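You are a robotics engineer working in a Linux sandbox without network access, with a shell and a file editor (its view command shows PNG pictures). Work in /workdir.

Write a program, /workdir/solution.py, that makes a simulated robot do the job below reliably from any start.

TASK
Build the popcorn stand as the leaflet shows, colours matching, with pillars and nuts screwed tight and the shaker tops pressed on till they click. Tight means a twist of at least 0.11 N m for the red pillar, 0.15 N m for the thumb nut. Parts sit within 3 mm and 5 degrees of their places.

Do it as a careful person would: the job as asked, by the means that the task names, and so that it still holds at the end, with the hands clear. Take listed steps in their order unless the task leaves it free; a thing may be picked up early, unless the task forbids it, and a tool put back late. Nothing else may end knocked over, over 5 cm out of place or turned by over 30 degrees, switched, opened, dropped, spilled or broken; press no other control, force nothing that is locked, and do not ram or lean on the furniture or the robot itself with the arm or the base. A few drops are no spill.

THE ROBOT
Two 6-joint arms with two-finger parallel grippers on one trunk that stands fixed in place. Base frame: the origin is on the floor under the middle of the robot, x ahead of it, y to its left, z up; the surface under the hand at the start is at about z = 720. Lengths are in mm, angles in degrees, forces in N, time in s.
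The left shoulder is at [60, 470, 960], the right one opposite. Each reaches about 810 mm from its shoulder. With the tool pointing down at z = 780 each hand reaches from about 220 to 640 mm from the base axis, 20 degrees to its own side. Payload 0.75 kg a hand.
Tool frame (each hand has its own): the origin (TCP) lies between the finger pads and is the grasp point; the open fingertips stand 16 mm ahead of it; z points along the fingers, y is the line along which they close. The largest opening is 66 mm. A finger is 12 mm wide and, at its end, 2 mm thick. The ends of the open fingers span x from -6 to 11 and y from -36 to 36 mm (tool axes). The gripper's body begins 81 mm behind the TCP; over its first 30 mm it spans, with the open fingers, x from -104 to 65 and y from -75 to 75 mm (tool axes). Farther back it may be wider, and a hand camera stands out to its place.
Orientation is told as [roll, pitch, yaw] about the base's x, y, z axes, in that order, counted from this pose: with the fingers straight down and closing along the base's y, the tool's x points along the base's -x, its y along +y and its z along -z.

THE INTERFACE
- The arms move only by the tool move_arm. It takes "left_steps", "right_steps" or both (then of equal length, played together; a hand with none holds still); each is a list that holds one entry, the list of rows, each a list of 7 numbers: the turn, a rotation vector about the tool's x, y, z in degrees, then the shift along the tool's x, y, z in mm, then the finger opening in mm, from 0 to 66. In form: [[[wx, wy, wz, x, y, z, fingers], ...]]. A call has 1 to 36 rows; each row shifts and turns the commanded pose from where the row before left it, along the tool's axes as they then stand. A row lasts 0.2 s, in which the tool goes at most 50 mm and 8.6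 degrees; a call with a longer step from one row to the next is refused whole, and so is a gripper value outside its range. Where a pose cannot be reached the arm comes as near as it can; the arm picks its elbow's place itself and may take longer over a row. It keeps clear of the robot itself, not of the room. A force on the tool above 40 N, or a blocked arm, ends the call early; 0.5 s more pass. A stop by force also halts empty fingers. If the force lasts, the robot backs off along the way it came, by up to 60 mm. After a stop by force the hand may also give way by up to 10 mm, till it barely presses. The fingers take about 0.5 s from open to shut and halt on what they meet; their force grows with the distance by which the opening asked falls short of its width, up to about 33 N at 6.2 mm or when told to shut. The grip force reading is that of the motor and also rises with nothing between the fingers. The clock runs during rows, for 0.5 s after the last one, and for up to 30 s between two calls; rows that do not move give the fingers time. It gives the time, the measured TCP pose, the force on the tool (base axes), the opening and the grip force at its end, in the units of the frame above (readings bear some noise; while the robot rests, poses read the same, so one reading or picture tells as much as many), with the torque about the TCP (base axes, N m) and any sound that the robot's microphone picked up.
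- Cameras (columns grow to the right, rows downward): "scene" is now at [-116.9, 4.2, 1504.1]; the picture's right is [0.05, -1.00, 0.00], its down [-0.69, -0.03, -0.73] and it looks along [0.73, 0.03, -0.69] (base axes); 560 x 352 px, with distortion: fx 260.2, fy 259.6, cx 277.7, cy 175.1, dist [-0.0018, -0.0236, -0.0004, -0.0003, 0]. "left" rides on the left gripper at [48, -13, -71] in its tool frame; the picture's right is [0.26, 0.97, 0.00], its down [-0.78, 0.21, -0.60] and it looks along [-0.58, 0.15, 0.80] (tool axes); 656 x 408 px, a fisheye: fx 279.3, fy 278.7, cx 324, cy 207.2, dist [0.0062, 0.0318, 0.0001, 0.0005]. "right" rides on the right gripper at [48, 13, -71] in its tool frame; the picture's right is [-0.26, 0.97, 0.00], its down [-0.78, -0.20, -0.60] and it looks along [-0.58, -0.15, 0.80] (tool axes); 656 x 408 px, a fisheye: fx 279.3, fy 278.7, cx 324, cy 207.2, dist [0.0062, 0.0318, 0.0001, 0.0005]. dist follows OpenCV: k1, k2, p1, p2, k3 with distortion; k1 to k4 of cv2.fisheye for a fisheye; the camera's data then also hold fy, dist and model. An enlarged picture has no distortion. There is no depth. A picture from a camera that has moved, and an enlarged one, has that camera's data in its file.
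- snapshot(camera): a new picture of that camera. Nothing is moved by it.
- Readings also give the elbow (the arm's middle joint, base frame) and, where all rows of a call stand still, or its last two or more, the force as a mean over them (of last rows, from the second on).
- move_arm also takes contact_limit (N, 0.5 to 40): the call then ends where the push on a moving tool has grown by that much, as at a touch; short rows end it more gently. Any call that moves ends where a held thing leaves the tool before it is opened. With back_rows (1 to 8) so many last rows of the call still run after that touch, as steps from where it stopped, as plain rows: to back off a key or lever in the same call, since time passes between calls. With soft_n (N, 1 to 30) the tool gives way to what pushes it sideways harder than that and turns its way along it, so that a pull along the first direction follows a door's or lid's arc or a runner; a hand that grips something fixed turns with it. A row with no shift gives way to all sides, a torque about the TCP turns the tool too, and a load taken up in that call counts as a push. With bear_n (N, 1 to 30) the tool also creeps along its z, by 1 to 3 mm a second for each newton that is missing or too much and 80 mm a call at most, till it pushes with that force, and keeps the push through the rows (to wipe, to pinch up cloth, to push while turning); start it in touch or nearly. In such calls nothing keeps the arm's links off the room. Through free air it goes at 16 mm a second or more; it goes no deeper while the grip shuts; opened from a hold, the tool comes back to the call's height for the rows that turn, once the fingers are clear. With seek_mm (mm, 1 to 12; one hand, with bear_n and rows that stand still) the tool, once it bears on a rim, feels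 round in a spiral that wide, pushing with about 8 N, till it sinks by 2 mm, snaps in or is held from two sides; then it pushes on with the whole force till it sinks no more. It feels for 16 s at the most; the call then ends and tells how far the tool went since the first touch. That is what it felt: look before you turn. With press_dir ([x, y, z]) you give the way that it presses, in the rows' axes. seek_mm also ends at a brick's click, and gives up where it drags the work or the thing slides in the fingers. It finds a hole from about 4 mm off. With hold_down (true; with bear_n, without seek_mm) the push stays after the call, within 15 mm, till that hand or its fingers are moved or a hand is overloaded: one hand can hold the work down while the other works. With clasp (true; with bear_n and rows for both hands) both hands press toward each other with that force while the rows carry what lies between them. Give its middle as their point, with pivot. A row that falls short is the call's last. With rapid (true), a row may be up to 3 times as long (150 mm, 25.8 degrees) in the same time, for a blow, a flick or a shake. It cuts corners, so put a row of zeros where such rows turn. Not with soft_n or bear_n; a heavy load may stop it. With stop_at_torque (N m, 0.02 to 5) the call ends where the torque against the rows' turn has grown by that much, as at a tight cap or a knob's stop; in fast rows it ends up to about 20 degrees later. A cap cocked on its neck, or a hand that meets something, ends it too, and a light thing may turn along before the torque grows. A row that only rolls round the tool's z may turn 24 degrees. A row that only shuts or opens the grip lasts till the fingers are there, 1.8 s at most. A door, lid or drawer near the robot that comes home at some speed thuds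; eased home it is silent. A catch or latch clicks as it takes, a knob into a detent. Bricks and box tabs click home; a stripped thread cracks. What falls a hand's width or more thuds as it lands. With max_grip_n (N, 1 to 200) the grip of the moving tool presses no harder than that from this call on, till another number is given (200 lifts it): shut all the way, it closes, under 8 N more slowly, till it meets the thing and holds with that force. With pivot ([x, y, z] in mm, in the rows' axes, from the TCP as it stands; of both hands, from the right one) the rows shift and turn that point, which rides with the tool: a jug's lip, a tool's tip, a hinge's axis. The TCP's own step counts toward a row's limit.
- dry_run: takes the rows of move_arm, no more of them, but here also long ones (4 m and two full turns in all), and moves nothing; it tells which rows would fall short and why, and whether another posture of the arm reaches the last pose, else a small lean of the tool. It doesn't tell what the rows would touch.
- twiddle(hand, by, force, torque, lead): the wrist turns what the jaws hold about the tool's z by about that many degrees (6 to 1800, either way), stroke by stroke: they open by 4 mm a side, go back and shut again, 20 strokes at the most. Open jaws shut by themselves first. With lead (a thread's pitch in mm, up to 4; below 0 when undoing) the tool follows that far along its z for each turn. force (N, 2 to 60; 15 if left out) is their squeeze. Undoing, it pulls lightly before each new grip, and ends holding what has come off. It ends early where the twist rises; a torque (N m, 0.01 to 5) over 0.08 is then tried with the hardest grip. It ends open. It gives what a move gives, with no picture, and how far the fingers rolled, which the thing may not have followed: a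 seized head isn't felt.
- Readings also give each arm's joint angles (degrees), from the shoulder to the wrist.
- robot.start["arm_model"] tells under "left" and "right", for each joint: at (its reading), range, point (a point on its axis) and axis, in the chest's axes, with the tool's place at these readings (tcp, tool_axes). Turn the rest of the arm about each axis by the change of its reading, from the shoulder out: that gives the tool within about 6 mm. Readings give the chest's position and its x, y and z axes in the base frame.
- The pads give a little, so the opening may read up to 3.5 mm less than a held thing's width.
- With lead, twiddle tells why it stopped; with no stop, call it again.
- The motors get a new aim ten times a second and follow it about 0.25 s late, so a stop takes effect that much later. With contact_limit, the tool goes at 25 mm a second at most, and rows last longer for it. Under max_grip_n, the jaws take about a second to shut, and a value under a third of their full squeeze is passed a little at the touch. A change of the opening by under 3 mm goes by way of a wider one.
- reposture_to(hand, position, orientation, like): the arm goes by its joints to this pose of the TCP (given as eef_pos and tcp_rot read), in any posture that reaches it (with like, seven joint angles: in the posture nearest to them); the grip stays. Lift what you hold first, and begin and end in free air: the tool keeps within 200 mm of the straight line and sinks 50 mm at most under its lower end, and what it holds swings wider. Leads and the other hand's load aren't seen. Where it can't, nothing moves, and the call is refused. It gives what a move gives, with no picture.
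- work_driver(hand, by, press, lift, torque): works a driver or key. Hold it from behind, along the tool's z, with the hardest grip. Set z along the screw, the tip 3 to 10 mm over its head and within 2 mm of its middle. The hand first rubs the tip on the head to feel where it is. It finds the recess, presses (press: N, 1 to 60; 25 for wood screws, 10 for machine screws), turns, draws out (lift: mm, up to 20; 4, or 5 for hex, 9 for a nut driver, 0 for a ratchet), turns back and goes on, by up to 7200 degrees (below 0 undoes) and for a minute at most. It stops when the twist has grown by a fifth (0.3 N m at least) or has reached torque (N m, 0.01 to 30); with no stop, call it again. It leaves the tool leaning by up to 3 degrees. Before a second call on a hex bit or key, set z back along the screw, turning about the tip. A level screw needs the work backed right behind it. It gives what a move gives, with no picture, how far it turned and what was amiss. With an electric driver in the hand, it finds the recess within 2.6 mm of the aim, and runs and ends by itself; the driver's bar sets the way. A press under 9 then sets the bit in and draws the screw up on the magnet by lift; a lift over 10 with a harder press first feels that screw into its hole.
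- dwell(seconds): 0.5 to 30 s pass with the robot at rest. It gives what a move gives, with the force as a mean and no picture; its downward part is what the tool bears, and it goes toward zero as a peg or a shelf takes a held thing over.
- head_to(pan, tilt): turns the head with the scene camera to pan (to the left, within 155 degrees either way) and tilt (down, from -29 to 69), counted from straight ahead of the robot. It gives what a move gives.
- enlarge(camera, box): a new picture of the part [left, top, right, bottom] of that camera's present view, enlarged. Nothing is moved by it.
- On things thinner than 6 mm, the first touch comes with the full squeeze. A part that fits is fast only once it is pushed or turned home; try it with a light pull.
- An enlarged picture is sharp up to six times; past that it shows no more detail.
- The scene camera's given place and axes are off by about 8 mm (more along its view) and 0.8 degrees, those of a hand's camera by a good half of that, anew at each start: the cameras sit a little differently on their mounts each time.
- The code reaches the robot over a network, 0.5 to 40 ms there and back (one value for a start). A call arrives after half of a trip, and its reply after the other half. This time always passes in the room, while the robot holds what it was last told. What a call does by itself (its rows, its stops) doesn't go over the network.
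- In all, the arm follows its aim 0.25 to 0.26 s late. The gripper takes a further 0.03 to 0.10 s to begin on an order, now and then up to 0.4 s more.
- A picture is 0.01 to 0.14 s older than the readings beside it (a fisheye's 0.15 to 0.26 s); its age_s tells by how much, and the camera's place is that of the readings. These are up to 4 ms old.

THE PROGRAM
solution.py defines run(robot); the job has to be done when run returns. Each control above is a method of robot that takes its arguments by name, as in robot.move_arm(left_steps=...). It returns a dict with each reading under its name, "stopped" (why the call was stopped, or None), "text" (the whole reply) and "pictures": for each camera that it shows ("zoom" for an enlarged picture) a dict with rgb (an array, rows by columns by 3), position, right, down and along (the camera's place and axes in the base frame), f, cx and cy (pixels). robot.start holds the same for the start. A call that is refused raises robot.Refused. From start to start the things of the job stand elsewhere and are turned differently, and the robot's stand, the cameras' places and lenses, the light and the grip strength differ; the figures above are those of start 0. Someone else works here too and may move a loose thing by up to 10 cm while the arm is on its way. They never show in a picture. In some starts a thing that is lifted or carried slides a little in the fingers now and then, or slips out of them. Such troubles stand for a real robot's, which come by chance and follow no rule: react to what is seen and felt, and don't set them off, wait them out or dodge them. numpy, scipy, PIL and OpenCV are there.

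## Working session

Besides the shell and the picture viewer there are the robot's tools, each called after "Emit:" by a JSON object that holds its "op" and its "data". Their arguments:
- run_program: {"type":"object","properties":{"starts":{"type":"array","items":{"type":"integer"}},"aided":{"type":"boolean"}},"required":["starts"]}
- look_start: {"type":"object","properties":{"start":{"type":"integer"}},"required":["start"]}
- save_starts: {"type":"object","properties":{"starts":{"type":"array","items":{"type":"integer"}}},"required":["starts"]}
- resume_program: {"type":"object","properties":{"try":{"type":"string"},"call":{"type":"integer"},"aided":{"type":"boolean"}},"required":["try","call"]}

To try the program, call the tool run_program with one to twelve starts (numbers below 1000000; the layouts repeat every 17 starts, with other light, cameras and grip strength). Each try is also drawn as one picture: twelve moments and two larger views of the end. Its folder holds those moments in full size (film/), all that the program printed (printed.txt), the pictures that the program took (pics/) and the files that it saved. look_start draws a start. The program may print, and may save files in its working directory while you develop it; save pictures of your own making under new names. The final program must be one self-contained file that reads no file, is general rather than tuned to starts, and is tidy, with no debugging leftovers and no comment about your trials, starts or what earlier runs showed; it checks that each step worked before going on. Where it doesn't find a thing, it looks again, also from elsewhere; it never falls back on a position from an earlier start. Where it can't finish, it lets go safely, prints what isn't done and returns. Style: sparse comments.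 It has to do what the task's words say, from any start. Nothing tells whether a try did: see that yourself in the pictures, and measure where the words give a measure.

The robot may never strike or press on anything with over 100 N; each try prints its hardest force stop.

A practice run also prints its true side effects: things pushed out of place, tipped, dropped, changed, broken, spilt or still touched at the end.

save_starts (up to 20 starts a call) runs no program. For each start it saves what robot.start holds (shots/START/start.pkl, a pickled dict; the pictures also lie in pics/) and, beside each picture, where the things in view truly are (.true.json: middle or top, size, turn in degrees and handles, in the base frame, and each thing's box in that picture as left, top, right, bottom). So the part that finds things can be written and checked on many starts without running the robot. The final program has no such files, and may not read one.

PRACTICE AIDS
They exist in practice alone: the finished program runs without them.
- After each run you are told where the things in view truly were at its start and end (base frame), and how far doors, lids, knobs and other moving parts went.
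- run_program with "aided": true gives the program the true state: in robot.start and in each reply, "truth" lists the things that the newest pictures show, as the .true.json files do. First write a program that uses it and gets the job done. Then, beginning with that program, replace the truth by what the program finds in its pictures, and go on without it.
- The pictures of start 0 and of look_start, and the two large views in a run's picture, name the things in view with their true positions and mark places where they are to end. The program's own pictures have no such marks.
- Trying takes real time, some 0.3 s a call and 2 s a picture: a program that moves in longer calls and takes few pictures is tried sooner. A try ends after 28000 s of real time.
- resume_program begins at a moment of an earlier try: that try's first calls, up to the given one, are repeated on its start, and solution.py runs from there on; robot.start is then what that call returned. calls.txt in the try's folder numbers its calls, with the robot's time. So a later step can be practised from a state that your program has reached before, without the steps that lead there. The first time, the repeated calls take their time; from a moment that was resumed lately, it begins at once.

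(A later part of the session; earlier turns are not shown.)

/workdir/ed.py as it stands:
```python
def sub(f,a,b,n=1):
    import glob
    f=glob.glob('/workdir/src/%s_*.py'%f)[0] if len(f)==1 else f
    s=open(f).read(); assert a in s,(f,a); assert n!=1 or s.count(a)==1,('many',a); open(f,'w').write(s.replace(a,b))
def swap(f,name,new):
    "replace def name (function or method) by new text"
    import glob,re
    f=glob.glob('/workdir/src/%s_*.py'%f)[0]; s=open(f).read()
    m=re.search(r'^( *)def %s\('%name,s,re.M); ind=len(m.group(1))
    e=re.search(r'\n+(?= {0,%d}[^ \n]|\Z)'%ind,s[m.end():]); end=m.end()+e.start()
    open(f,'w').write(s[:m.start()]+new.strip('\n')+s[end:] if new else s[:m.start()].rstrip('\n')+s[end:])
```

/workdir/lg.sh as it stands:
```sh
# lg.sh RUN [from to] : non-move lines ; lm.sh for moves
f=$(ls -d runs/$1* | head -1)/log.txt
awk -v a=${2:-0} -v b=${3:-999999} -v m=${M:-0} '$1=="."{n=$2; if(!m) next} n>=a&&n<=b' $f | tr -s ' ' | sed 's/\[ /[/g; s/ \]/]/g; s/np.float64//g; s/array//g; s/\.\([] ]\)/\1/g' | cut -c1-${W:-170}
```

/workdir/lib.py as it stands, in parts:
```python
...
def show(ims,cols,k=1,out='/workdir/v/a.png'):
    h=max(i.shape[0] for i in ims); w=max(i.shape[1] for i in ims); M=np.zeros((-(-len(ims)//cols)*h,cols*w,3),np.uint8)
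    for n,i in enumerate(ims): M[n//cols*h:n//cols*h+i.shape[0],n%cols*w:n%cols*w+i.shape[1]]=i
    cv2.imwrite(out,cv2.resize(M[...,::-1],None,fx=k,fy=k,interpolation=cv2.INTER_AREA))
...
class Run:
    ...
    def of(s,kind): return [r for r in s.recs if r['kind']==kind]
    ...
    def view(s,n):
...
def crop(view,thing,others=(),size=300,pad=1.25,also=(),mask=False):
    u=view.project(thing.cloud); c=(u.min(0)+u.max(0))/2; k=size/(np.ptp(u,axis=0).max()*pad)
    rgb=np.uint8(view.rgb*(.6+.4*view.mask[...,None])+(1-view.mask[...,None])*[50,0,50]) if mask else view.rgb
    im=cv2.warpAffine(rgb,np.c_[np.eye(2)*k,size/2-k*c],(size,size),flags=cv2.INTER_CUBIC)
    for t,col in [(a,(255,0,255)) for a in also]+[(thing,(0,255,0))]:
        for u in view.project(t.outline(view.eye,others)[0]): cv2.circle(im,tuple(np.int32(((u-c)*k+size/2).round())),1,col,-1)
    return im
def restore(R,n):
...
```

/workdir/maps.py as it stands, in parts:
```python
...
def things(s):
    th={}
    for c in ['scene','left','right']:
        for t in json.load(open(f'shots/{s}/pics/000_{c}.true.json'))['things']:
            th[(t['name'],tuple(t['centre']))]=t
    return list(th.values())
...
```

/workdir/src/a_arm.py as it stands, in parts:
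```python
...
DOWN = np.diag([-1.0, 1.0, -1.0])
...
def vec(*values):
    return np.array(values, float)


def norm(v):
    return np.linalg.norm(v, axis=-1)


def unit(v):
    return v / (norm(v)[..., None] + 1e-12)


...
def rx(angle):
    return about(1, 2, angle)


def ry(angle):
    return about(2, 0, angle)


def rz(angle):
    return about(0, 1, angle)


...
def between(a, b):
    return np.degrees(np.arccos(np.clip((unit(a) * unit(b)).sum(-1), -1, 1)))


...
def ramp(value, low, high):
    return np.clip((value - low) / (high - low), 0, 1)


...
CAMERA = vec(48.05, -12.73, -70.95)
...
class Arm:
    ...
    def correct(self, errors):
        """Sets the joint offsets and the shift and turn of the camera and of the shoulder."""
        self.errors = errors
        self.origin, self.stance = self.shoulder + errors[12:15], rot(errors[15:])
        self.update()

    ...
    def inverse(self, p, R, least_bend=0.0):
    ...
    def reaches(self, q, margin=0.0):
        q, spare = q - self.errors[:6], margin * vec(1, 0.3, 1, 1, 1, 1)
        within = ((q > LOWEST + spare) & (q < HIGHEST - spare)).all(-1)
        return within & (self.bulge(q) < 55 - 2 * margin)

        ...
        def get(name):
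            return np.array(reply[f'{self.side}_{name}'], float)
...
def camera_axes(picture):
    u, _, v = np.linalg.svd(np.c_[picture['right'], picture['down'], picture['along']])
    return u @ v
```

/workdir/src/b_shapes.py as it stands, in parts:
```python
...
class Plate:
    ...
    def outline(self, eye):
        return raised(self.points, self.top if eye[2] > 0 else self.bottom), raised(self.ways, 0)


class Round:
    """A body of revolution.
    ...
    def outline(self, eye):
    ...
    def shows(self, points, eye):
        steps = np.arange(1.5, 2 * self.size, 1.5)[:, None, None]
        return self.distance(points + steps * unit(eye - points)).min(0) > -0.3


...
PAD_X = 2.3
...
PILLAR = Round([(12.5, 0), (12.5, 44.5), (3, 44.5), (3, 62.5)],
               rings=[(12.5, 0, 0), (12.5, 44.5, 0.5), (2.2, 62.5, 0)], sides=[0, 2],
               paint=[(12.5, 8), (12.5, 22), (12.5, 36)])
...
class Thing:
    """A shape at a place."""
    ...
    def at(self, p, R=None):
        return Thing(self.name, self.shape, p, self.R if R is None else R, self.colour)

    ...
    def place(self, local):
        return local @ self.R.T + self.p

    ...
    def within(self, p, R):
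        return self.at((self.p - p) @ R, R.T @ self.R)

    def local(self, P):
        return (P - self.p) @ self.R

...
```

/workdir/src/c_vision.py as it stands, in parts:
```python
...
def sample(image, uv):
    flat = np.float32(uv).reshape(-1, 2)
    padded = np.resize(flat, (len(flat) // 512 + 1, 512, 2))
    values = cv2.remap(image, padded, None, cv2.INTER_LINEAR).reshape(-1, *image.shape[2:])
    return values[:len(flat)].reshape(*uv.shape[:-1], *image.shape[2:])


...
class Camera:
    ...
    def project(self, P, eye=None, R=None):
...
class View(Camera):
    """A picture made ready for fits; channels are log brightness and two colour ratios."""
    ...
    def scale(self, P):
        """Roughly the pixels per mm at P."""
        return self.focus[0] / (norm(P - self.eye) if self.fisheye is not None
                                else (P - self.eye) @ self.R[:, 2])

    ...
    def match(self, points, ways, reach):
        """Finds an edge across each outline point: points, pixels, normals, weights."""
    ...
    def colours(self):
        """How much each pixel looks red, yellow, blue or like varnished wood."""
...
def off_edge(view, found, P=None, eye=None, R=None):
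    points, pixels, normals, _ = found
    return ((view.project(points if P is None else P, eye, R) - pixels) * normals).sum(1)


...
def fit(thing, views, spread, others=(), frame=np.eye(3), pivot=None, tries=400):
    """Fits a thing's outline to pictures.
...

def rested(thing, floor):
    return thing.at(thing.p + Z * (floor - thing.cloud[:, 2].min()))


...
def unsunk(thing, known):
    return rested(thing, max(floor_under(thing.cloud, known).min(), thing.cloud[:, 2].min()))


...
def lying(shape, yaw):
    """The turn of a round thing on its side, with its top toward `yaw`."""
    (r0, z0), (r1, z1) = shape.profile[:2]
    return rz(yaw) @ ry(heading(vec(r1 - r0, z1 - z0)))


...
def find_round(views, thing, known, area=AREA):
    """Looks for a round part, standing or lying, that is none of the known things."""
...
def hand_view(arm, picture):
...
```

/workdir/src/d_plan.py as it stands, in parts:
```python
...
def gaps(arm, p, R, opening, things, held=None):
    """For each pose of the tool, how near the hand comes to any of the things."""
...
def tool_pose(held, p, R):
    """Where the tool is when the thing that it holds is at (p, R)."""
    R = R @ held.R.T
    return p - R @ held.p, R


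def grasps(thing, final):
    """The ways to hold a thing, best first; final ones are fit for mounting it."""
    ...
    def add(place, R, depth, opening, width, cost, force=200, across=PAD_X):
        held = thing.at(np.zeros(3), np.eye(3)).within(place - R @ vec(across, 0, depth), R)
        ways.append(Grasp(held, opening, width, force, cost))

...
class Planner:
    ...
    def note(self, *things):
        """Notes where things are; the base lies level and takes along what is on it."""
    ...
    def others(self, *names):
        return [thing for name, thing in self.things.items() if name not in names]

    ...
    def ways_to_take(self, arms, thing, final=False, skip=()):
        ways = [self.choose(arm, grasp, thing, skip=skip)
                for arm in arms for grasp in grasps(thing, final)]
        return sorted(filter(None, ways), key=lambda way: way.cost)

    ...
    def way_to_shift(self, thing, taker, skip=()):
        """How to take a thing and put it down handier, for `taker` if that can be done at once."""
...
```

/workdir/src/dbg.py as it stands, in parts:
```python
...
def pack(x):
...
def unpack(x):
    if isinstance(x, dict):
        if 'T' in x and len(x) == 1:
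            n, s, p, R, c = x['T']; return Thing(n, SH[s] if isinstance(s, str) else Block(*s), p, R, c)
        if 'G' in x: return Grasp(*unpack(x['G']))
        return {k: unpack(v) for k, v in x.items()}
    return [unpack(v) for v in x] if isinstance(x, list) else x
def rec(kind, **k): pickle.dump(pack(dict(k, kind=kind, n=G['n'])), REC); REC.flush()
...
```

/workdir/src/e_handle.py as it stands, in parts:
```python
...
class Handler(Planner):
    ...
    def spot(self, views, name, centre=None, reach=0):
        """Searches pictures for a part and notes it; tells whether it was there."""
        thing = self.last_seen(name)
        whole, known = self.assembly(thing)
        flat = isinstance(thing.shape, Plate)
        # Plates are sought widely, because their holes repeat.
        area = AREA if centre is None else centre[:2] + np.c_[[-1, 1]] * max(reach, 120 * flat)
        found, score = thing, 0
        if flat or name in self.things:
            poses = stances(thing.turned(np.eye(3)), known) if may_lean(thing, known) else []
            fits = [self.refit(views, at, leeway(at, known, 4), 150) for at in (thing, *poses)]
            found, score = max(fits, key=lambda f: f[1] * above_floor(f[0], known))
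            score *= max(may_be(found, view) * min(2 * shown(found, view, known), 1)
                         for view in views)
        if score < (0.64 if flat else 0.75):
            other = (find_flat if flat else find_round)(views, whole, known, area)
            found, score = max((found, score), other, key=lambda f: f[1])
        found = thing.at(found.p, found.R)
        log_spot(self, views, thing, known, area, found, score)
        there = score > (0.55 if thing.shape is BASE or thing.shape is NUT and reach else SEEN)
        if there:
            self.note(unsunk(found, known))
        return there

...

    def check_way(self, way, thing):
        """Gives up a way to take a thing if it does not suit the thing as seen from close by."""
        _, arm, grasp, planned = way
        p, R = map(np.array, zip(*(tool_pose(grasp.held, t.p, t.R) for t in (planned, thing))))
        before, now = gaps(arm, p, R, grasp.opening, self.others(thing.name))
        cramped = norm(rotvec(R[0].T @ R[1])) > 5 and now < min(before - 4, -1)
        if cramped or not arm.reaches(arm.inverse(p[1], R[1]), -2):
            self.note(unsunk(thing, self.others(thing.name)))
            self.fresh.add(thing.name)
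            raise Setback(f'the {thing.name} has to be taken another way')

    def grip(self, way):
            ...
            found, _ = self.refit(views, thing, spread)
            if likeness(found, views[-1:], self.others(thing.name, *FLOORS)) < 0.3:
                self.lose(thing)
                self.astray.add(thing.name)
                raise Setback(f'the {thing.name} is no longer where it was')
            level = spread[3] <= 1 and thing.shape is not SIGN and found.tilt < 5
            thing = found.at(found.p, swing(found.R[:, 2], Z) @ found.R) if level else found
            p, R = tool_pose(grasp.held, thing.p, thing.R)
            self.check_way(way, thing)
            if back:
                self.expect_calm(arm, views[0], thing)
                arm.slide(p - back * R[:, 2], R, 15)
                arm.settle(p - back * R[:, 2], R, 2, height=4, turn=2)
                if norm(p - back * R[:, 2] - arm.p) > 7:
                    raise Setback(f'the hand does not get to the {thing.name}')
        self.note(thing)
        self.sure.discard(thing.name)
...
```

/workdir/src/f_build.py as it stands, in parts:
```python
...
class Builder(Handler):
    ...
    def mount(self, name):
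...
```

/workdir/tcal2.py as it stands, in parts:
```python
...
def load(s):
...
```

View /workdir/v/mm.png

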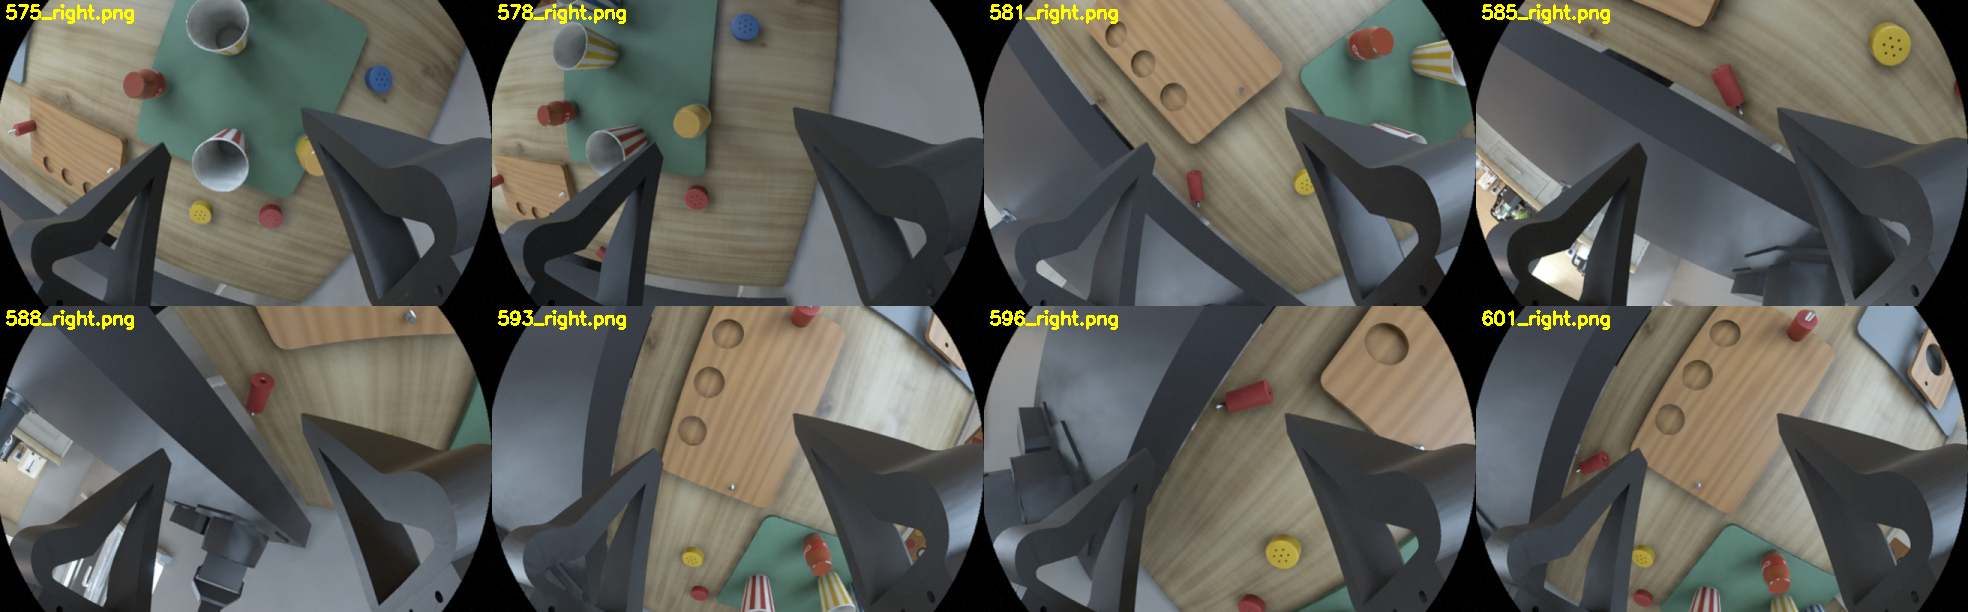

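```bash
cd /workdir && export OMP_NUM_THREADS=1 && cat > t10.py <<'E'
from lib import *
import sys
def flipped(t): return t.at(t.place(44.5*Z), t.R@rx(180))
HOLE=Round([(12.5, 0), (12.5, 44.5), (3, 44.5), (3, 62.5)],rings=[(3.6,0,0)],sides=[],paint=[(12.5,8)])
PIN=Round([(12.5, 0), (12.5, 44.5), (3, 44.5), (3, 62.5)],rings=[(2.2,62.5,0)],sides=[2],paint=[(12.5,8)])
out=[]
runs=[d.split('/')[-2] for d in sorted(glob.glob('/workdir/runs/0[45]*/rec.pkl')) if d.split('/')[-2][:3] in ('042','043','050','052','057')]
for name in runs[int(sys.argv[1])::2]:
    try: R=Run(name)
    except Exception as e: print(name,e); continue
    k=0
    for r in R.recs:
        if r['kind'] in('fit','spot') and r['found'].shape is PILLAR and r['score']>0.4 and r.get('who','spot') in('grip','check_hold','spot') and not(r['kind']=='fit' and r['who']=='spot'):
            f=r['found']
            if f.tilt<30:
                k+=1
                if k%7: continue
            vs=[R.view(v) for v in r['views']]
            data=[]
            for v in vs:
                data.append(dict(rgb=v.rgb,mask=np.uint8(v.mask),eye=v.eye,R=v.R,f=v.focus,c=v.centre,fish=v.fisheye,cast=v.cast))
            out.append((name,r['n'],r.get('who','spot'),pack(f),r['score'],data))
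pickle.dump(out,open('/tmp/pil%s.pkl'%sys.argv[1],'wb')); print(len(out),sum(unpack(o[3]).tilt>30 for o in out))
E
(timeout 100 python t10.py 0 & timeout 100 python t10.py 1; wait) 2>&1 | tail -8
cat > t9.py <<'E'
from lib import *
R=Run('057_start1128')
S=[s for s in R.of('state') if s['step'][-1]=='sign'][0]
B=restore(R,S['n'])
B.begun.discard('right nut'); B.mounted.discard('right nut'); B.due='right nut'
nut=B.things['right nut']=B.things['right nut'].at(vec(750,251,720),np.eye(3))
print(B.left.errors[:6],B.left.errors[12:])
def why2(th,A,n=10):
    rows=[]
    for g in grasps(th,False):
        M=th.R@rz(np.arange(0,360,10)); P=th.middle-M@th.shape.middle; p,Rr=tool_pose(g.held,P,M); q=A.inverse(p,Rr)
        ok=(Rr[:,2,2]<-.3)&(abs(Rr[:,2,1])<.72)&A.reaches(q,-6)
        a,b=A.inverse(p+15*Z,Rr),A.inverse(p-45*Rr[...,2],Rr); sw=np.maximum(abs(a-q),abs(b-q))[:,[3,5]].max(1)
        for i in np.flatnonzero(ok):
            gs=[(o.name,round(float(x),1)) for o in B.others(th.name) if (x:=gaps(A,p[i:i+1],Rr[i:i+1],g.opening,[o])[0])<6]
            rows.append((min([6]+[x for _,x in gs]),round(g.cost,1),Rr[i,:,2].round(2),q[i].round(1),A.reaches(q[i],2),A.reaches(a[i]),A.reaches(b[i]),round(sw[i]),gs))
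    rows.sort(key=lambda r:-r[0])
    for r in rows[:n]: print(*r[1:])
why2(nut,B.left)
pl=rested(Thing('right pillar',PILLAR,vec(0,0,0),lying(PILLAR,231),'red'),720); pl=pl.at(pl.p+(vec(186,-221,0)-pl.middle)*[1,1,0])
print(len(B.ways_to_take(B.arms,pl)),B.way_to_shift(pl,B.right) is not None)
print([(w.arm.side,round(w.cost,1),(w.thing.R@w.grasp.held.R.T)[:,2].round(2)) for w in B.ways_to_take(B.arms,pl)][:8])
E
time python t9.py
```

```text
97 30
152 96
[-0.28  0.04 -0.39  0.13 -1.23 -1.37] [-2.47 -0.48 -0.12  0.04  0.15 -0.  ]
5.7 [ 0.77  0.   -0.64] [-22.4  71.2  44.1  46.6  23.7 -58.9] False True True 17 [('left board', 3.3), ('leaflet', 5.2), ('table', 5.5)]
5.5 [ 0.7  -0.12 -0.71] [-19.4  70.8  42.2  17.1  23.2 -22.5] False True True 8 [('holder', 1.9), ('table', 5.6)]
2.3 [ 0.7  -0.12 -0.71] [-19.4  71.6  40.7  16.7  23.8 -22. ] False True True 8 [('holder', -0.2), ('table', 3.9)]
5.5 [ 0.66 -0.24 -0.71] [-16.9  70.3  43.2  -6.   21.5   7.8] False True True 3 [('holder', -0.3), ('table', 5.6)]
2.3 [ 0.66 -0.24 -0.71] [-16.9  71.1  41.8  -5.9  22.1   7.6] False True True 3 [('holder', -2.6), ('table', 3.9)]
5.7 [ 0.75 -0.13 -0.64] [-19.6  69.   48.9  31.1  14.4 -36.5] True True True 23 [('left board', 3.3), ('holder', -3.2), ('table', 5.5)]
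2.5 [ 0.75 -0.13 -0.64] [-19.6  69.7  47.6  30.   14.8 -35.4] False True True 23 [('left board', 1.7), ('holder', -5.2), ('table', 3.9)]
5.8 [ 0.82  0.   -0.57] [-22.8  70.4  49.   68.3  20.  -80.6] False True True 21 [('left board', -6.1), ('prop', 6.0), ('table', 2.9)]
5.8 [ 0.81 -0.14 -0.57] [-19.8  68.2  53.6  67.5   8.7 -72.9] True True True 45 [('left board', -6.1), ('holder', -4.1), ('table', 2.9)]
5.7 [ 0.72 -0.26 -0.64] [-16.8  68.5  49.8 -12.   11.8  13.8] True True True 16 [('left board', 3.3), ('holder', -6.4), ('table', 5.5)]
0 False
[]
real	0m8.313s
user	0m8.310s
sys	0m0.072s
```

```bash
cd /workdir && export OMP_NUM_THREADS=1 && cat > t11.py <<'E'
from lib import *
D=pickle.load(open('/tmp/pil0.pkl','rb'))+pickle.load(open('/tmp/pil1.pkl','rb'))
def mk(d):
    v=View(dict(rgb=d['rgb'],f=d['f'][0],fy=d['f'][1],cx=d['c'][0],cy=d['c'][1],**({'dist':d['fish'],'model':'fisheye'} if d['fish'] is not None else {})),d['eye'],d['R']); v.mask=np.float32(d['mask']); v.cast=d['cast']; return v
def flipped(t): return t.at(t.place(44.5*Z), t.R@rx(180))
prof=[(12.5, 0), (12.5, 44.5), (3, 44.5), (3, 62.5)]
ENDS=Round(prof,rings=[(3.6,0,0),(2.2,62.5,0)],sides=[2],paint=[(12.5,8)])
def lk(t,vs):
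    good=count=0
    for v in vs:
        P,T=Thing('',ENDS,t.p,t.R).outline(v.eye)
        if not len(P): continue
        f=v.match(P,T,2); slack=max(1.0,0.5*v.scale(t.middle))
        good+=(f[3]*ramp(-abs(off_edge(v,f))/slack,-1.5,-0.75)).sum(); count+=len(f[0])
    return good/max(count,6)
def standout(t,v):
    "contrast of the pin's axis against both sides"
    axis=t.place(np.outer(np.arange(50,62,1.5),Z)); side=unit(np.cross(t.R[:,2],v.eye-t.middle))
    uv=v.project(axis[:,None]+np.outer([-6,-1.5,0,1.5,6],side))
    c=sample(v.image,uv); m=sample(v.mask,uv).min(1)
    d=np.minimum(norm(c[:,1:4]-c[:,:1]),norm(c[:,1:4]-c[:,4:])).mean(1)
    return (d*m).sum()/(m.sum()+1e-6), m.mean()
if __name__=='__main__':
  rows=[];ims=[]
  for name,n,who,f,score,data in D:
    t=unpack(f); vs=[mk(d) for d in data]; o=flipped(t)
    a=[standout(t,v) for v in vs]; b=[standout(o,v) for v in vs]
    ang=[between(v.eye-t.middle,t.R[:,2]) for v in vs]
    rows.append((sum(x[0]-y[0] for x,y in zip(a,b))/len(vs),name,n,who,score,t.tilt,lk(t,vs),lk(o,vs),np.array(a).T,np.array(b).T,np.int32(ang),vs[0].fisheye is None,crop(vs[-1],t,size=200,pad=1.7)))
  rows.sort(key=lambda r:r[0])
  for r in rows[:32]: print('%.2f'%r[0],r[1][:3],r[1][-4:],r[2],r[3],'s%.2f t%.0f lk %.2f %.2f'%r[4:8],r[8].ravel(),r[9].ravel(),r[10],'TOP'*r[11])
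  print(np.percentile([r[0] for r in rows],[10,20,30,50,80]))
  show([np.uint8(255*(r[-1]/255.)**.7) for r in rows[:32]],8)
E
time python t11.py
```

```text
-0.60 042 1040 203 check_hold s0.78 t91 lk 0.00 0.17 [0. 0.] [0.6 1. ] [74] 
-0.60 042 1040 203 check_hold s0.78 t91 lk 0.00 0.18 [0. 0.] [0.6 1. ] [74] 
-0.43 050 1072 282 check_hold s0.96 t91 lk 0.87 0.21 [0. 0.] [0.43 0.84] [18] 
-0.29 042 1038 283 check_hold s0.82 t92 lk 0.55 0.40 [0. 0.] [0.29 1.  ] [18] 
-0.26 043 1069 353 check_hold s0.82 t0 lk 0.60 0.34 [0. 0.] [0.26 1.  ] [18] 
-0.23 042 1046 403 check_hold s0.79 t91 lk 0.56 0.18 [0. 0.] [0.23 1.  ] [19] 
-0.22 042 1046 403 check_hold s0.80 t91 lk 0.56 0.19 [0. 0.] [0.22 1.  ] [19] 
-0.22 042 1053 257 check_hold s0.82 t1 lk 0.64 0.25 [0. 0.] [0.22 1.  ] [32] 
-0.18 050 1072 179 check_hold s0.81 t0 lk 0.76 0.40 [0. 0.] [0.18 1.  ] [33] 
-0.17 042 1053 418 check_hold s0.88 t0 lk 0.81 0.48 [0. 0.] [0.17 1.  ] [37] 
-0.16 052 1119 214 check_hold s0.76 t0 lk 0.62 0.60 [0. 0.] [0.16 1.  ] [31] 
-0.16 043 1070 221 check_hold s0.80 t0 lk 0.62 0.26 [0. 0.] [0.16 1.  ] [34] 
-0.15 050 1081 203 spot s0.87 t1 lk 0.84 0.26 [0.45 1.  ] [0.61 1.  ] [40] TOP
-0.15 052 1117 316 check_hold s0.86 t1 lk 0.78 0.49 [0. 0.] [0.15 1.  ] [33] 
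-0.15 050 1084 329 check_hold s0.82 t0 lk 0.74 0.15 [0. 0.] [0.15 1.  ] [32] 
-0.15 052 1108 384 check_hold s0.86 t1 lk 0.85 0.41 [0. 0.] [0.15 1.  ] [36] 
-0.15 050 1080 259 check_hold s0.92 t1 lk 0.91 0.43 [0. 0.] [0.15 1.  ] [35] 
-0.14 050 1083 186 check_hold s0.75 t0 lk 0.56 0.57 [0. 0.] [0.14 1.  ] [31] 
-0.14 050 1071 247 check_hold s0.80 t0 lk 0.65 0.60 [0. 0.] [0.14 1.  ] [35] 
-0.14 050 1084 440 check_hold s0.81 t0 lk 0.73 0.11 [0. 0.] [0.14 1.  ] [34] 
-0.14 050 1081 358 check_hold s0.85 t1 lk 0.76 0.34 [0. 0.] [0.14 1.  ] [18] 
-0.13 050 1074 375 check_hold s0.87 t0 lk 0.80 0.46 [0. 0.] [0.13 1.  ] [33] 
-0.13 052 1106 313 check_hold s0.87 t1 lk 0.91 0.28 [0. 0.] [0.13 1.  ] [34] 
-0.13 052 1115 287 check_hold s0.83 t0 lk 0.68 0.43 [0. 0.] [0.13 1.  ] [33] 
-0.13 043 1057 392 check_hold s0.86 t0 lk 0.80 0.39 [0. 0.] [0.13 1.  ] [32] 
-0.13 057 1123 330 check_hold s0.85 t1 lk 0.90 0.45 [0. 0.] [0.13 1.  ] [14] 
-0.12 050 1076 204 check_hold s0.86 t0 lk 0.76 0.52 [0. 0.] [0.12 1.  ] [38] 
-0.12 052 1121 371 check_hold s0.89 t1 lk 0.82 0.20 [0. 0.] [0.12 1.  ] [36] 
-0.11 052 1110 308 check_hold s0.78 t1 lk 0.61 0.20 [0. 0.] [0.11 1.  ] [33] 
-0.11 052 1110 202 check_hold s0.85 t1 lk 0.77 0.55 [0. 0.] [0.11 1.  ] [34] 
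-0.11 052 1114 238 check_hold s0.88 t1 lk 0.79 0.21 [0. 0.] [0.11 1.  ] [33] 
-0.11 050 1076 314 check_hold s0.85 t0 lk 0.78 0.40 [0. 0.] [0.11 1.  ] [36] 
[-0.13 -0.01  0.19  0.35  1.31]
real	0m14.713s
user	0m13.716s
sys	0m1.071s
```

View /workdir/v/a.png

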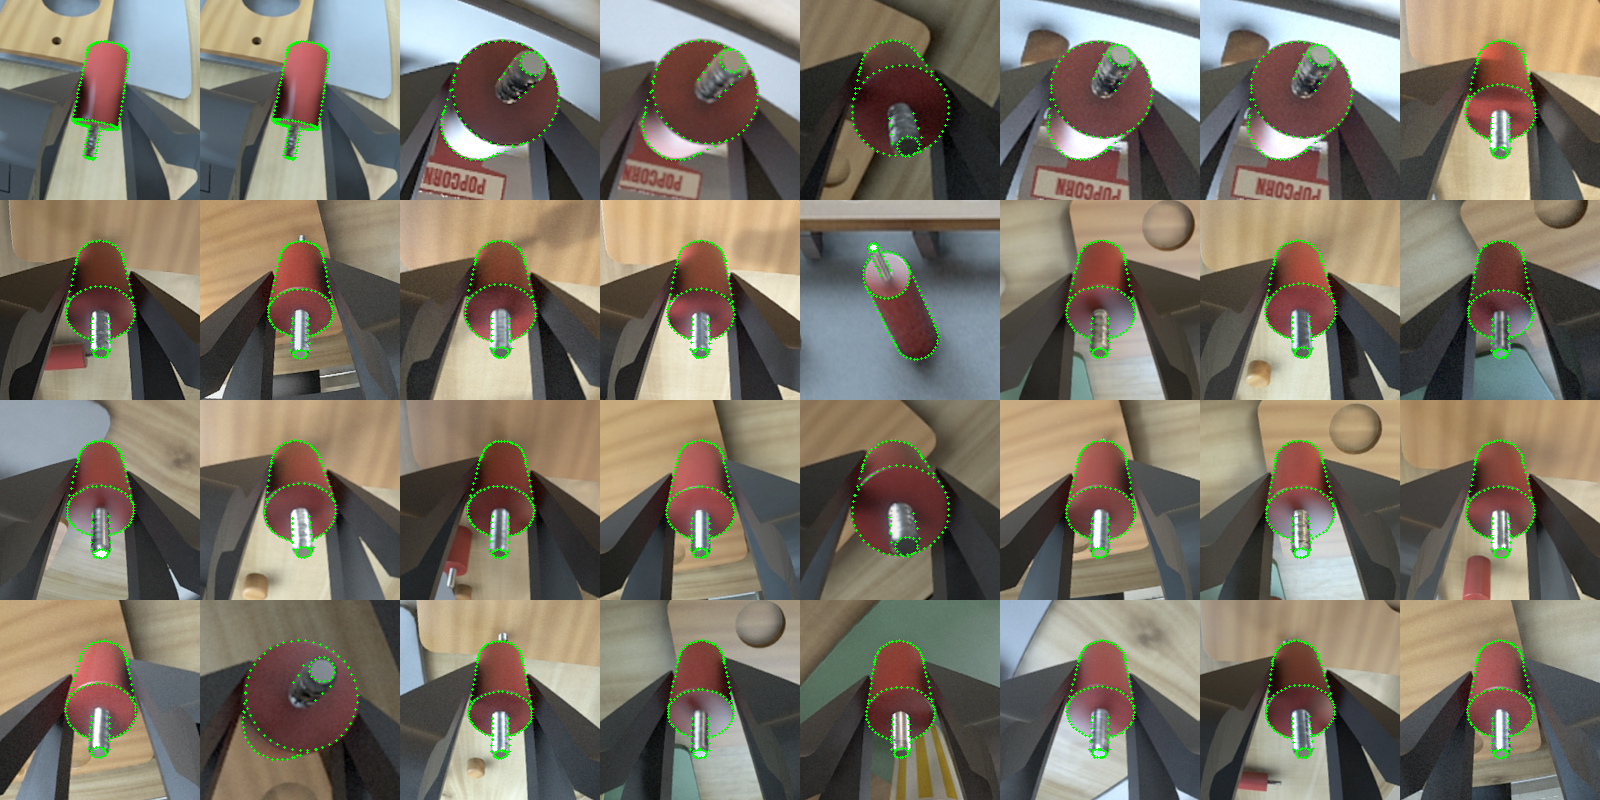

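```bash
cd /workdir && export OMP_NUM_THREADS=1 && cat > t12.py <<'E'
from t11 import *
# add the failed try's pictures, with the replay's calibration
R=Run('057_start1123'); B=restore(R,400)
def vw(n):
    f=glob.glob('/workdir/runs/056_start1123/pics/%d_*.png'%n)[0]; c=pic(f); A=B.left if 'left' in f else B.right
    Rt=camera_axes(c)@A.mount.T; p=vec(*c['position'])-Rt@(CAMERA*[1,A.sign,1])
    e=A.errors; A.correct(np.zeros(18)); A.raw=A.inverse(p,Rt); A.correct(e); A.width=66; A.held=None
    return hand_view(A,c)
cases=[]
for ns,place in (([362],(360,204)),([365],(360,204)),([369],(360,204)),([365,369],(360,204)),([446],(268,-92)),([449],(268,-92)),([458],(268,-92)),([475],(268,-92)),([585],(186,-221)),([596],(186,-221))):
    vs=[vw(n) for n in ns]; kn=B.others('right pillar')
    t,s=find_round(vs,Thing('right pillar',PILLAR,colour='red'),kn,vec(*place)+np.c_[[-1,1]]*40)
    cases.append(('056_1123',ns[-1],'spot',t,s,vs))
    if ns==[365,369]: first=t
    if ns==[475]: second=t
for t0,n in ((first,373),(first,376),(second,479),(second,484)):
    vs=[vw(n)]; t,s=fit(t0,vs,(4,4,1.5,1,1,5),tries=120); cases.append(('056_1123',n,'grip',t,s,vs))
new=len(cases)
cases+=[(name,n,who,unpack(f),score,[mk(d) for d in data]) for name,n,who,f,score,data in D if who!='check_hold' and unpack(f).tilt>30]
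if __name__=='__main__':
  rows=[]
  for name,n,who,t,score,vs in cases:
    o=flipped(t)
    a=[standout(t,v) for v in vs]; b=[standout(o,v) for v in vs]
    ang=[between(v.eye-t.middle,t.R[:,2]) for v in vs]
    rows.append((sum(x[0]-y[0] for x,y in zip(a,b))/len(vs),name,n,who,score,t.tilt,lk(t,vs),lk(o,vs),np.array(a).T,np.array(b).T,np.int32(ang),vs[0].fisheye is None,crop(vs[-1],t,size=200,pad=1.7)))
  rows=rows[:new]+sorted(rows[new:],key=lambda r:r[0])
  for r in rows[:32]: print('%.2f'%r[0],r[1][:3],r[1][-4:],r[2],r[3],'s%.2f t%.0f lk %.2f %.2f'%r[4:8],r[8].ravel(),r[9].ravel(),r[10],'TOP'*r[11])
  print(len(rows),np.percentile([r[0] for r in rows],[10,20,30,50,80]))
  show([np.uint8(255*(r[-1]/255.)**.7) for r in rows[:32]],8)
E
time python t12.py
```

```text
-0.28 056 1123 362 spot s0.40 t90 lk 0.23 0.22 [0.06 0.36] [0.34 1.  ] [93] 
-0.20 056 1123 365 spot s0.40 t90 lk 0.21 0.18 [0.05 1.  ] [0.25 1.  ] [94] 
0.47 056 1123 369 spot s0.52 t90 lk 0.40 0.04 [0.56 1.  ] [0.09 1.  ] [119] 
0.40 056 1123 369 spot s0.43 t90 lk 0.31 0.03 [0.34 0.6  1.   1.  ] [0.07 0.07 1.   1.  ] [ 90 119] 
0.45 056 1123 446 spot s0.43 t88 lk 0.20 0.11 [0.56 1.  ] [0.11 1.  ] [102] 
-0.46 056 1123 449 spot s0.48 t88 lk 0.48 0.20 [0.02 1.  ] [0.48 1.  ] [97] 
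0.53 056 1123 458 spot s0.47 t100 lk 0.31 0.01 [0.56 1.  ] [0.04 1.  ] [102] 
0.46 056 1123 475 spot s0.42 t88 lk 0.31 0.02 [0.56 1.  ] [0.09 1.  ] [100] 
0.56 056 1123 585 spot s0.48 t90 lk 0.18 0.05 [0.59 1.  ] [0.03 1.  ] [110] 
0.53 056 1123 596 spot s0.43 t90 lk 0.38 0.06 [0.58 1.  ] [0.05 1.  ] [113] 
-0.10 056 1123 373 grip s0.97 t90 lk 0.54 0.10 [0.14 1.  ] [0.24 1.  ] [156] 
-0.04 056 1123 376 grip s0.97 t90 lk 0.32 0.38 [0.19 1.  ] [0.23 1.  ] [161] 
-0.14 056 1123 479 grip s0.49 t89 lk 0.29 0.13 [0.11 1.  ] [0.25 1.  ] [154] 
0.02 056 1123 484 grip s0.50 t89 lk 0.29 0.15 [0.14 1.  ] [0.12 1.  ] [161] 
-0.05 042 1053 240 spot s0.70 t89 lk 0.18 0.17 [0. 0.] [0.05 1.  ] [113] 
-0.02 057 1123 283 spot s0.42 t89 lk 0.43 0.28 [0.34 1.  ] [0.37 1.  ] [55] TOP
-0.02 057 1123 283 spot s0.42 t89 lk 0.43 0.28 [0.34 1.  ] [0.37 1.  ] [55] TOP
0.01 057 1123 90 spot s0.41 t89 lk 0.45 0.30 [0.35 1.  ] [0.35 1.  ] [55] TOP
0.01 042 1040 192 grip s0.73 t91 lk 0.42 0.21 [0.4 1. ] [0.39 1.  ] [62] 
0.01 057 1123 138 spot s0.41 t89 lk 0.41 0.30 [0.36 1.  ] [0.35 1.  ] [55] TOP
0.02 042 1038 91 spot s0.49 t90 lk 0.46 0.24 [0.39 1.  ] [0.37 1.  ] [56] TOP
0.04 042 1038 132 spot s0.62 t90 lk 0.44 0.24 [0.39 1.  ] [0.35 1.  ] [57] TOP
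0.06 043 1065 226 spot s0.58 t92 lk 0.29 0.26 [0.23 0.61] [0.17 1.  ] [79] 
0.07 052 1108 190 grip s0.71 t91 lk 0.28 0.15 [0.48 1.  ] [0.41 1.  ] [64] 
0.08 042 1040 195 grip s0.73 t92 lk 0.44 0.14 [0.42 0.47 1.   1.  ] [0.39 0.34 1.   1.  ] [63 67] 
0.10 050 1074 195 grip s0.78 t91 lk 0.47 0.14 [0.58 1.  ] [0.48 1.  ] [64] 
0.11 052 1114 90 spot s0.60 t90 lk 0.61 0.21 [0.34 1.  ] [0.23 1.  ] [60] TOP
0.13 052 1114 194 spot s0.74 t91 lk 0.57 0.22 [0.34 1.  ] [0.21 1.  ] [60] TOP
0.13 042 1046 387 spot s0.50 t91 lk 0.28 0.23 [0.25 1.  ] [0.12 1.  ] [88] 
0.13 050 1080 94 spot s0.57 t91 lk 0.46 0.21 [0.33 1.  ] [0.2 1. ] [60] TOP
0.14 052 1108 193 grip s0.69 t91 lk 0.41 0.19 [0.48 0.65 1.   1.  ] [0.41 0.43 1.   1.  ] [64 70] 
0.14 050 1080 213 spot s0.72 t91 lk 0.47 0.19 [0.34 1.  ] [0.2 1. ] [61] TOP
118 [0.02 0.14 0.21 0.3  0.7 ]
real	0m21.149s
user	0m18.752s
sys	0m2.456s
```

View /workdir/v/a.png

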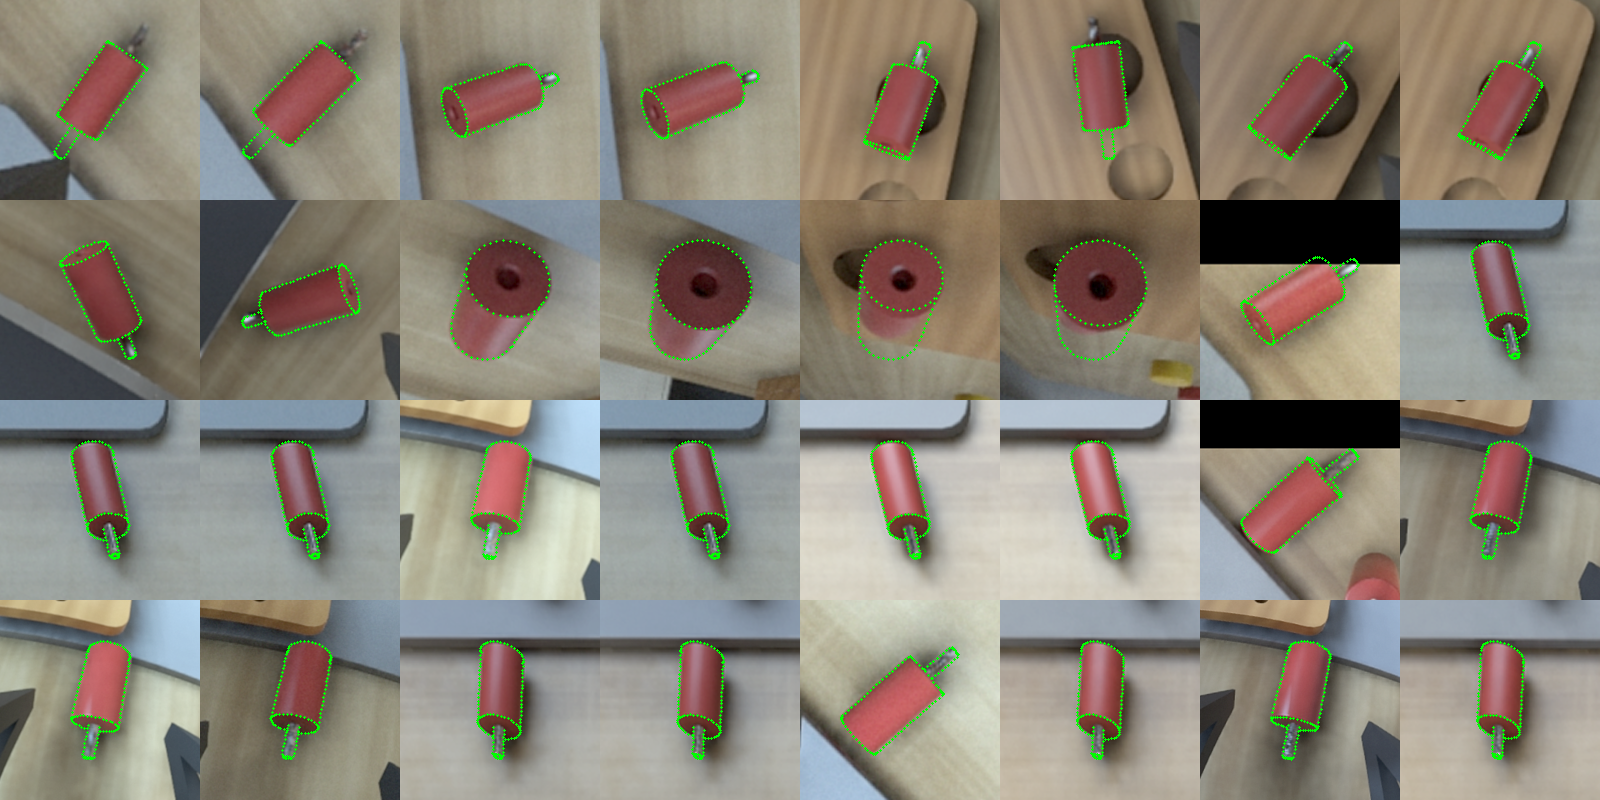

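```bash
cd /workdir && export OMP_NUM_THREADS=1 && python - <<'E'
from ed import *
sub('c','''def rested(thing, floor):''','''def pin_shows(pillar, view):
    """How well a pillar's steel pin stands out from what is beside it; below 0 if it does not."""
    pin, eye = np.outer(np.arange(51, 62, 1.5), Z), pillar.local(view.eye)
    across = np.outer([-6, -1.5, 0, 1.5, 6], unit(np.cross(Z, eye)))
    pixels = view.project(pillar.place(pin[:, None] + across))
    tones, red = sample(view.image, pixels), sample(view.colours['red'], pixels)
    contrast = np.minimum(norm(tones - tones[:, :1]), norm(tones - tones[:, -1:])) * (1 - red)
    seen = sample(view.mask, pixels).min(1) * PILLAR.shows(pin + 3.5 * unit(eye * [1, 1, 0]), eye)
    return (seen * (np.minimum(contrast[:, 1:-1].mean(1), 0.35) - 0.12)).mean()


def right_way_round(thing, views):
    """Turns a lying pillar end for end if its pin shows at the other end."""
    if thing.shape is not PILLAR or thing.tilt < 45:
        return thing
    other = thing.at(thing.place(PILLAR.profile[1, 1] * Z), thing.R @ rx(180))
    odds = np.mean([pin_shows(other, view) - pin_shows(thing, view) for view in views])
    return other if odds > 0.04 else thing


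def rested(thing, floor):''')
sub('e','''        found = thing.at(found.p, found.R)
        log_spot''','''        found = right_way_round(thing.at(found.p, found.R), views)
        log_spot''')
E
cat > t13.py <<'E'
from t12 import *
rows=[]
for name,n,who,t,score,vs in cases:
    o=flipped(t); a=vec(*[pin_shows(t,v) for v in vs]); b=vec(*[pin_shows(o,v) for v in vs])
    rows.append(((a-b).mean(),name,n,who,score,a,b,np.int32([between(v.eye-t.middle,t.R[:,2]) for v in vs]),vs[0].fisheye is None))
rows=rows[:new]+sorted(rows[new:],key=lambda r:r[0])
for r in rows[:28]: print('%.2f'%r[0],r[1][:3],r[1][-4:],r[2],r[3],'s%.2f'%r[4],*r[5:8],'TOP'*r[8])
print(len(rows),np.percentile([r[0] for r in rows],[10,20,30,50,80]))
E
time python t13.py
```

```text
-0.20 056 1123 362 spot s0.40 [-0.02] [0.19] [93] 
-0.17 056 1123 365 spot s0.40 [-0.06] [0.12] [94] 
0.18 056 1123 369 spot s0.52 [0.15] [-0.04] [119] 
0.19 056 1123 369 spot s0.43 [0.18 0.12] [-0.05 -0.04] [ 90 119] 
0.19 056 1123 446 spot s0.43 [0.18] [-0.01] [102] 
-0.27 056 1123 449 spot s0.48 [-0.1] [0.17] [97] 
0.31 056 1123 458 spot s0.47 [0.23] [-0.08] [102] 
0.20 056 1123 475 spot s0.42 [0.17] [-0.03] [100] 
0.28 056 1123 585 spot s0.48 [0.19] [-0.09] [110] 
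0.24 056 1123 596 spot s0.43 [0.17] [-0.07] [113] 
0.12 056 1123 373 grip s0.97 [0.] [-0.12] [156] 
0.12 056 1123 376 grip s0.97 [0.] [-0.12] [161] 
0.12 056 1123 479 grip s0.49 [0.] [-0.12] [154] 
0.12 056 1123 484 grip s0.50 [0.] [-0.12] [161] 
0.03 057 1123 283 spot s0.42 [0.12] [0.1] [55] TOP
0.03 057 1123 283 spot s0.42 [0.12] [0.1] [55] TOP
0.03 057 1123 90 spot s0.41 [0.12] [0.09] [55] TOP
0.03 057 1123 138 spot s0.41 [0.12] [0.09] [55] TOP
0.03 042 1038 132 spot s0.62 [0.13] [0.09] [57] TOP
0.04 042 1038 91 spot s0.49 [0.13] [0.09] [56] TOP
0.06 050 1080 129 spot s0.70 [0.05] [-0.01] [71] 
0.07 052 1121 88 spot s0.51 [0.21] [0.14] [63] TOP
0.08 042 1053 240 spot s0.70 [0.] [-0.08] [113] 
0.08 052 1121 178 spot s0.62 [0.21] [0.13] [63] TOP
0.09 042 1053 208 spot s0.60 [0.21] [0.12] [63] TOP
0.10 042 1053 243 spot s0.68 [0.02] [-0.08] [117] 
0.10 042 1053 91 spot s0.49 [0.21] [0.11] [63] TOP
0.10 052 1106 91 spot s0.62 [0.21] [0.11] [57] TOP
118 [0.08 0.12 0.16 0.19 0.23]
real	0m19.631s
user	0m16.397s
sys	0m3.236s
```

```bash
cd /workdir && export OMP_NUM_THREADS=1 && python - <<'E'
from ed import *
sub('e','''    def check_way(self, way, thing):''','''    def check_way(self, way, thing, views):''')
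sub('e','''        if cramped or not arm.reaches(arm.inverse(p[1], R[1]), -2):
            self.note(unsunk(thing, self.others(thing.name)))''','''        seen = right_way_round(thing, views)
        if cramped or seen is not thing or not arm.reaches(arm.inverse(p[1], R[1]), -2):
            self.note(unsunk(seen, self.others(thing.name)))''')
sub('e','''self.check_way(way, thing)''','''self.check_way(way, thing, views)''')
E
cat > t9.py <<'E'
from lib import *
R=Run('057_start1128')
S=[s for s in R.of('state') if s['step'][-1]=='sign'][0]
B=restore(R,S['n']); A=B.left
B.begun.discard('right nut'); B.mounted.discard('right nut'); B.due='right nut'
th=B.things['right nut']=B.things['right nut'].at(vec(750,251,720),np.eye(3))
rows=[]
for h,lean,depth,op in product((12,14,15),np.r_[np.arange(-60,-35,2.5),np.arange(35,61,2.5)],(10.5,13,14.5),(46,36)):
    Rg=ry(lean)@DOWN; held=th.at(np.zeros(3),np.eye(3)).within(Z*h-Rg@vec(PAD_X,0,depth),Rg)
    M=th.R@rz(np.arange(0,360,3)); P=th.middle-M@th.shape.middle; p,Rr=tool_pose(held,P,M); q=A.inverse(p,Rr)
    ok=np.flatnonzero(A.reaches(q,1))
    if not len(ok): continue
    p,Rr,q=p[ok],Rr[ok],q[ok]
    g=np.array([gaps(A,p,Rr,op,[o]) for o in B.others(th.name)])
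    for i in range(len(ok)): rows.append((g[:,i].min().round(1),B.others(th.name)[g[:,i].argmin()].name,h,lean,depth,op,Rr[i,:,2].round(2),q[i].round(1)))
rows.sort(key=lambda r:-r[0]); seen=set()
for r in rows:
    if (r[2],r[4],r[5]) not in seen: seen.add((r[2],r[4],r[5])); print(*r)
E
time python t9.py; bash lg.sh 057_start1128 520 700 | grep -v -E "fit .* (sight|regrip|spot)" | grep -E "nut|shift" | head -20
```

```text
7.2 left board 15 -50.0 14.5 46 [ 0.76 -0.04 -0.64] [-21.6  69.4  47.   44.4  20.5 -54.8]
7.2 left board 15 -50.0 14.5 36 [ 0.76 -0.04 -0.64] [-21.6  69.4  47.   44.4  20.5 -54.8]
3.5 holder 14 -45.0 14.5 46 [ 0.68 -0.18 -0.71] [-18.2  69.5  44.1   6.2  21.3  -8. ]
3.5 holder 14 -45.0 14.5 36 [ 0.68 -0.18 -0.71] [-18.2  69.5  44.1   6.2  21.3  -8. ]
2.5 holder 15 -50.0 13 46 [ 0.76 -0.08 -0.64] [-20.8  69.2  47.7  39.7  17.8 -47.9]
2.5 holder 15 -50.0 13 36 [ 0.76 -0.08 -0.64] [-20.8  69.2  47.7  39.7  17.8 -47.9]
2.2 holder 12 -50.0 14.5 46 [ 0.76 -0.08 -0.64] [-20.8  69.2  48.2  40.7  17.5 -49. ]
2.2 holder 12 -50.0 14.5 36 [ 0.76 -0.08 -0.64] [-20.8  69.2  48.2  40.7  17.5 -49. ]
2.0 holder 14 -50.0 13 46 [ 0.76 -0.08 -0.64] [-20.8  69.3  47.6  39.8  17.8 -48.1]
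2.0 holder 14 -50.0 13 36 [ 0.76 -0.08 -0.64] [-20.8  69.3  47.6  39.8  17.8 -48.1]
-0.4 holder 15 -52.5 10.5 46 [ 0.79 -0.08 -0.61] [-20.9  69.4  49.1  50.9  15.2 -59. ]
-0.4 holder 15 -52.5 10.5 36 [ 0.79 -0.08 -0.61] [-20.9  69.4  49.1  50.9  15.2 -59. ]
-1.4 left board 12 -52.5 13 46 [ 0.79 -0.08 -0.61] [-20.9  69.1  50.1  52.9  14.9 -61.1]
-1.4 left board 12 -52.5 13 36 [ 0.79 -0.08 -0.61] [-20.9  69.1  50.1  52.9  14.9 -61.1]
-4.5 holder 14 -52.5 10.5 46 [ 0.78 -0.12 -0.61] [-20.   69.   50.1  45.5  12.3 -51.5]
-4.5 holder 14 -52.5 10.5 36 [ 0.78 -0.12 -0.61] [-20.   69.   50.1  45.5  12.3 -51.5]
-4.9 holder 12 -52.5 10.5 46 [ 0.78 -0.12 -0.61] [-20.   69.3  49.9  45.8  12.2 -51.9]
-4.9 holder 12 -52.5 10.5 36 [ 0.78 -0.12 -0.61] [-20.   69.3  49.9  45.8  12.2 -51.9]
STEP 611 t 809.5 real 702 mount right nut
 spot 621 right nut 0.36 [699.4 -376.8 732.3] tilt 90 ERR [352.4 -461.8 -69.7] tilt 0
 spot 633 right nut 0.33 [821.1 -358.9 729.8] tilt 0 ERR [474.1 -443.9 -72.2] tilt 0
 spot 633 right nut 0.33 [821.1 -358.9 729.8] tilt 0 ERR [474.1 -443.9 -72.2] tilt 0
 spot 636 right nut 0.94 [711.5 336.6 730] tilt 0 ERR [2.5 -3.4 0] tilt 0
 spot 643 right nut 0.86 [712 336.7 730.7] tilt 1 ERR [3 -3.3 0.7] tilt 0
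 shift right nut None
 shift sign ('left', (4.1), ([325., 280., 729]), 0)
 shift right nut ('left', (2.4), ([460., -65., 730]), 0)
 fit 673 grip right nut 0.76 d [1 0.4 -2.2] r [0.2 -0 -0] ERR [4.1 -3 -1.5] tilt 0
 fit 676 grip right nut 0.83 d [0.8 -0.1 -0.3] r [0.2 -0.2 -0] ERR [4.8 -3 -1.8] tilt 0
 fit 683 check_hold right nut 0.66 d [-0.5 -0.2 -0.4] r [-0 0.3 0] ERR [4.1 -3.3 -2.7] tilt 1
 fit 683 check_hold right nut 0.91 d [2.2 0.2 -3.2] r [0 6.5 -0] ERR [6.8 -2.9 -5.4] tilt 1
 fit 686 check_hold right nut 0.73 d [0 0.1 -0] r [0.1 0 0] ERR [1.8 -6.3 -4.4] tilt 7
 fit 686 check_hold right nut 0.77 d [-1.2 3.7 2.8] r [-4 -0.7 -0] ERR [0.6 -2.7 -1.5] tilt 7
 spot 700 right nut 0.89 [459.8 -62.1 729.6] tilt 0 ERR [0.8 -1.1 -0.4] tilt 0
real	0m2.865s
user	0m2.698s
sys	0m0.150s
```

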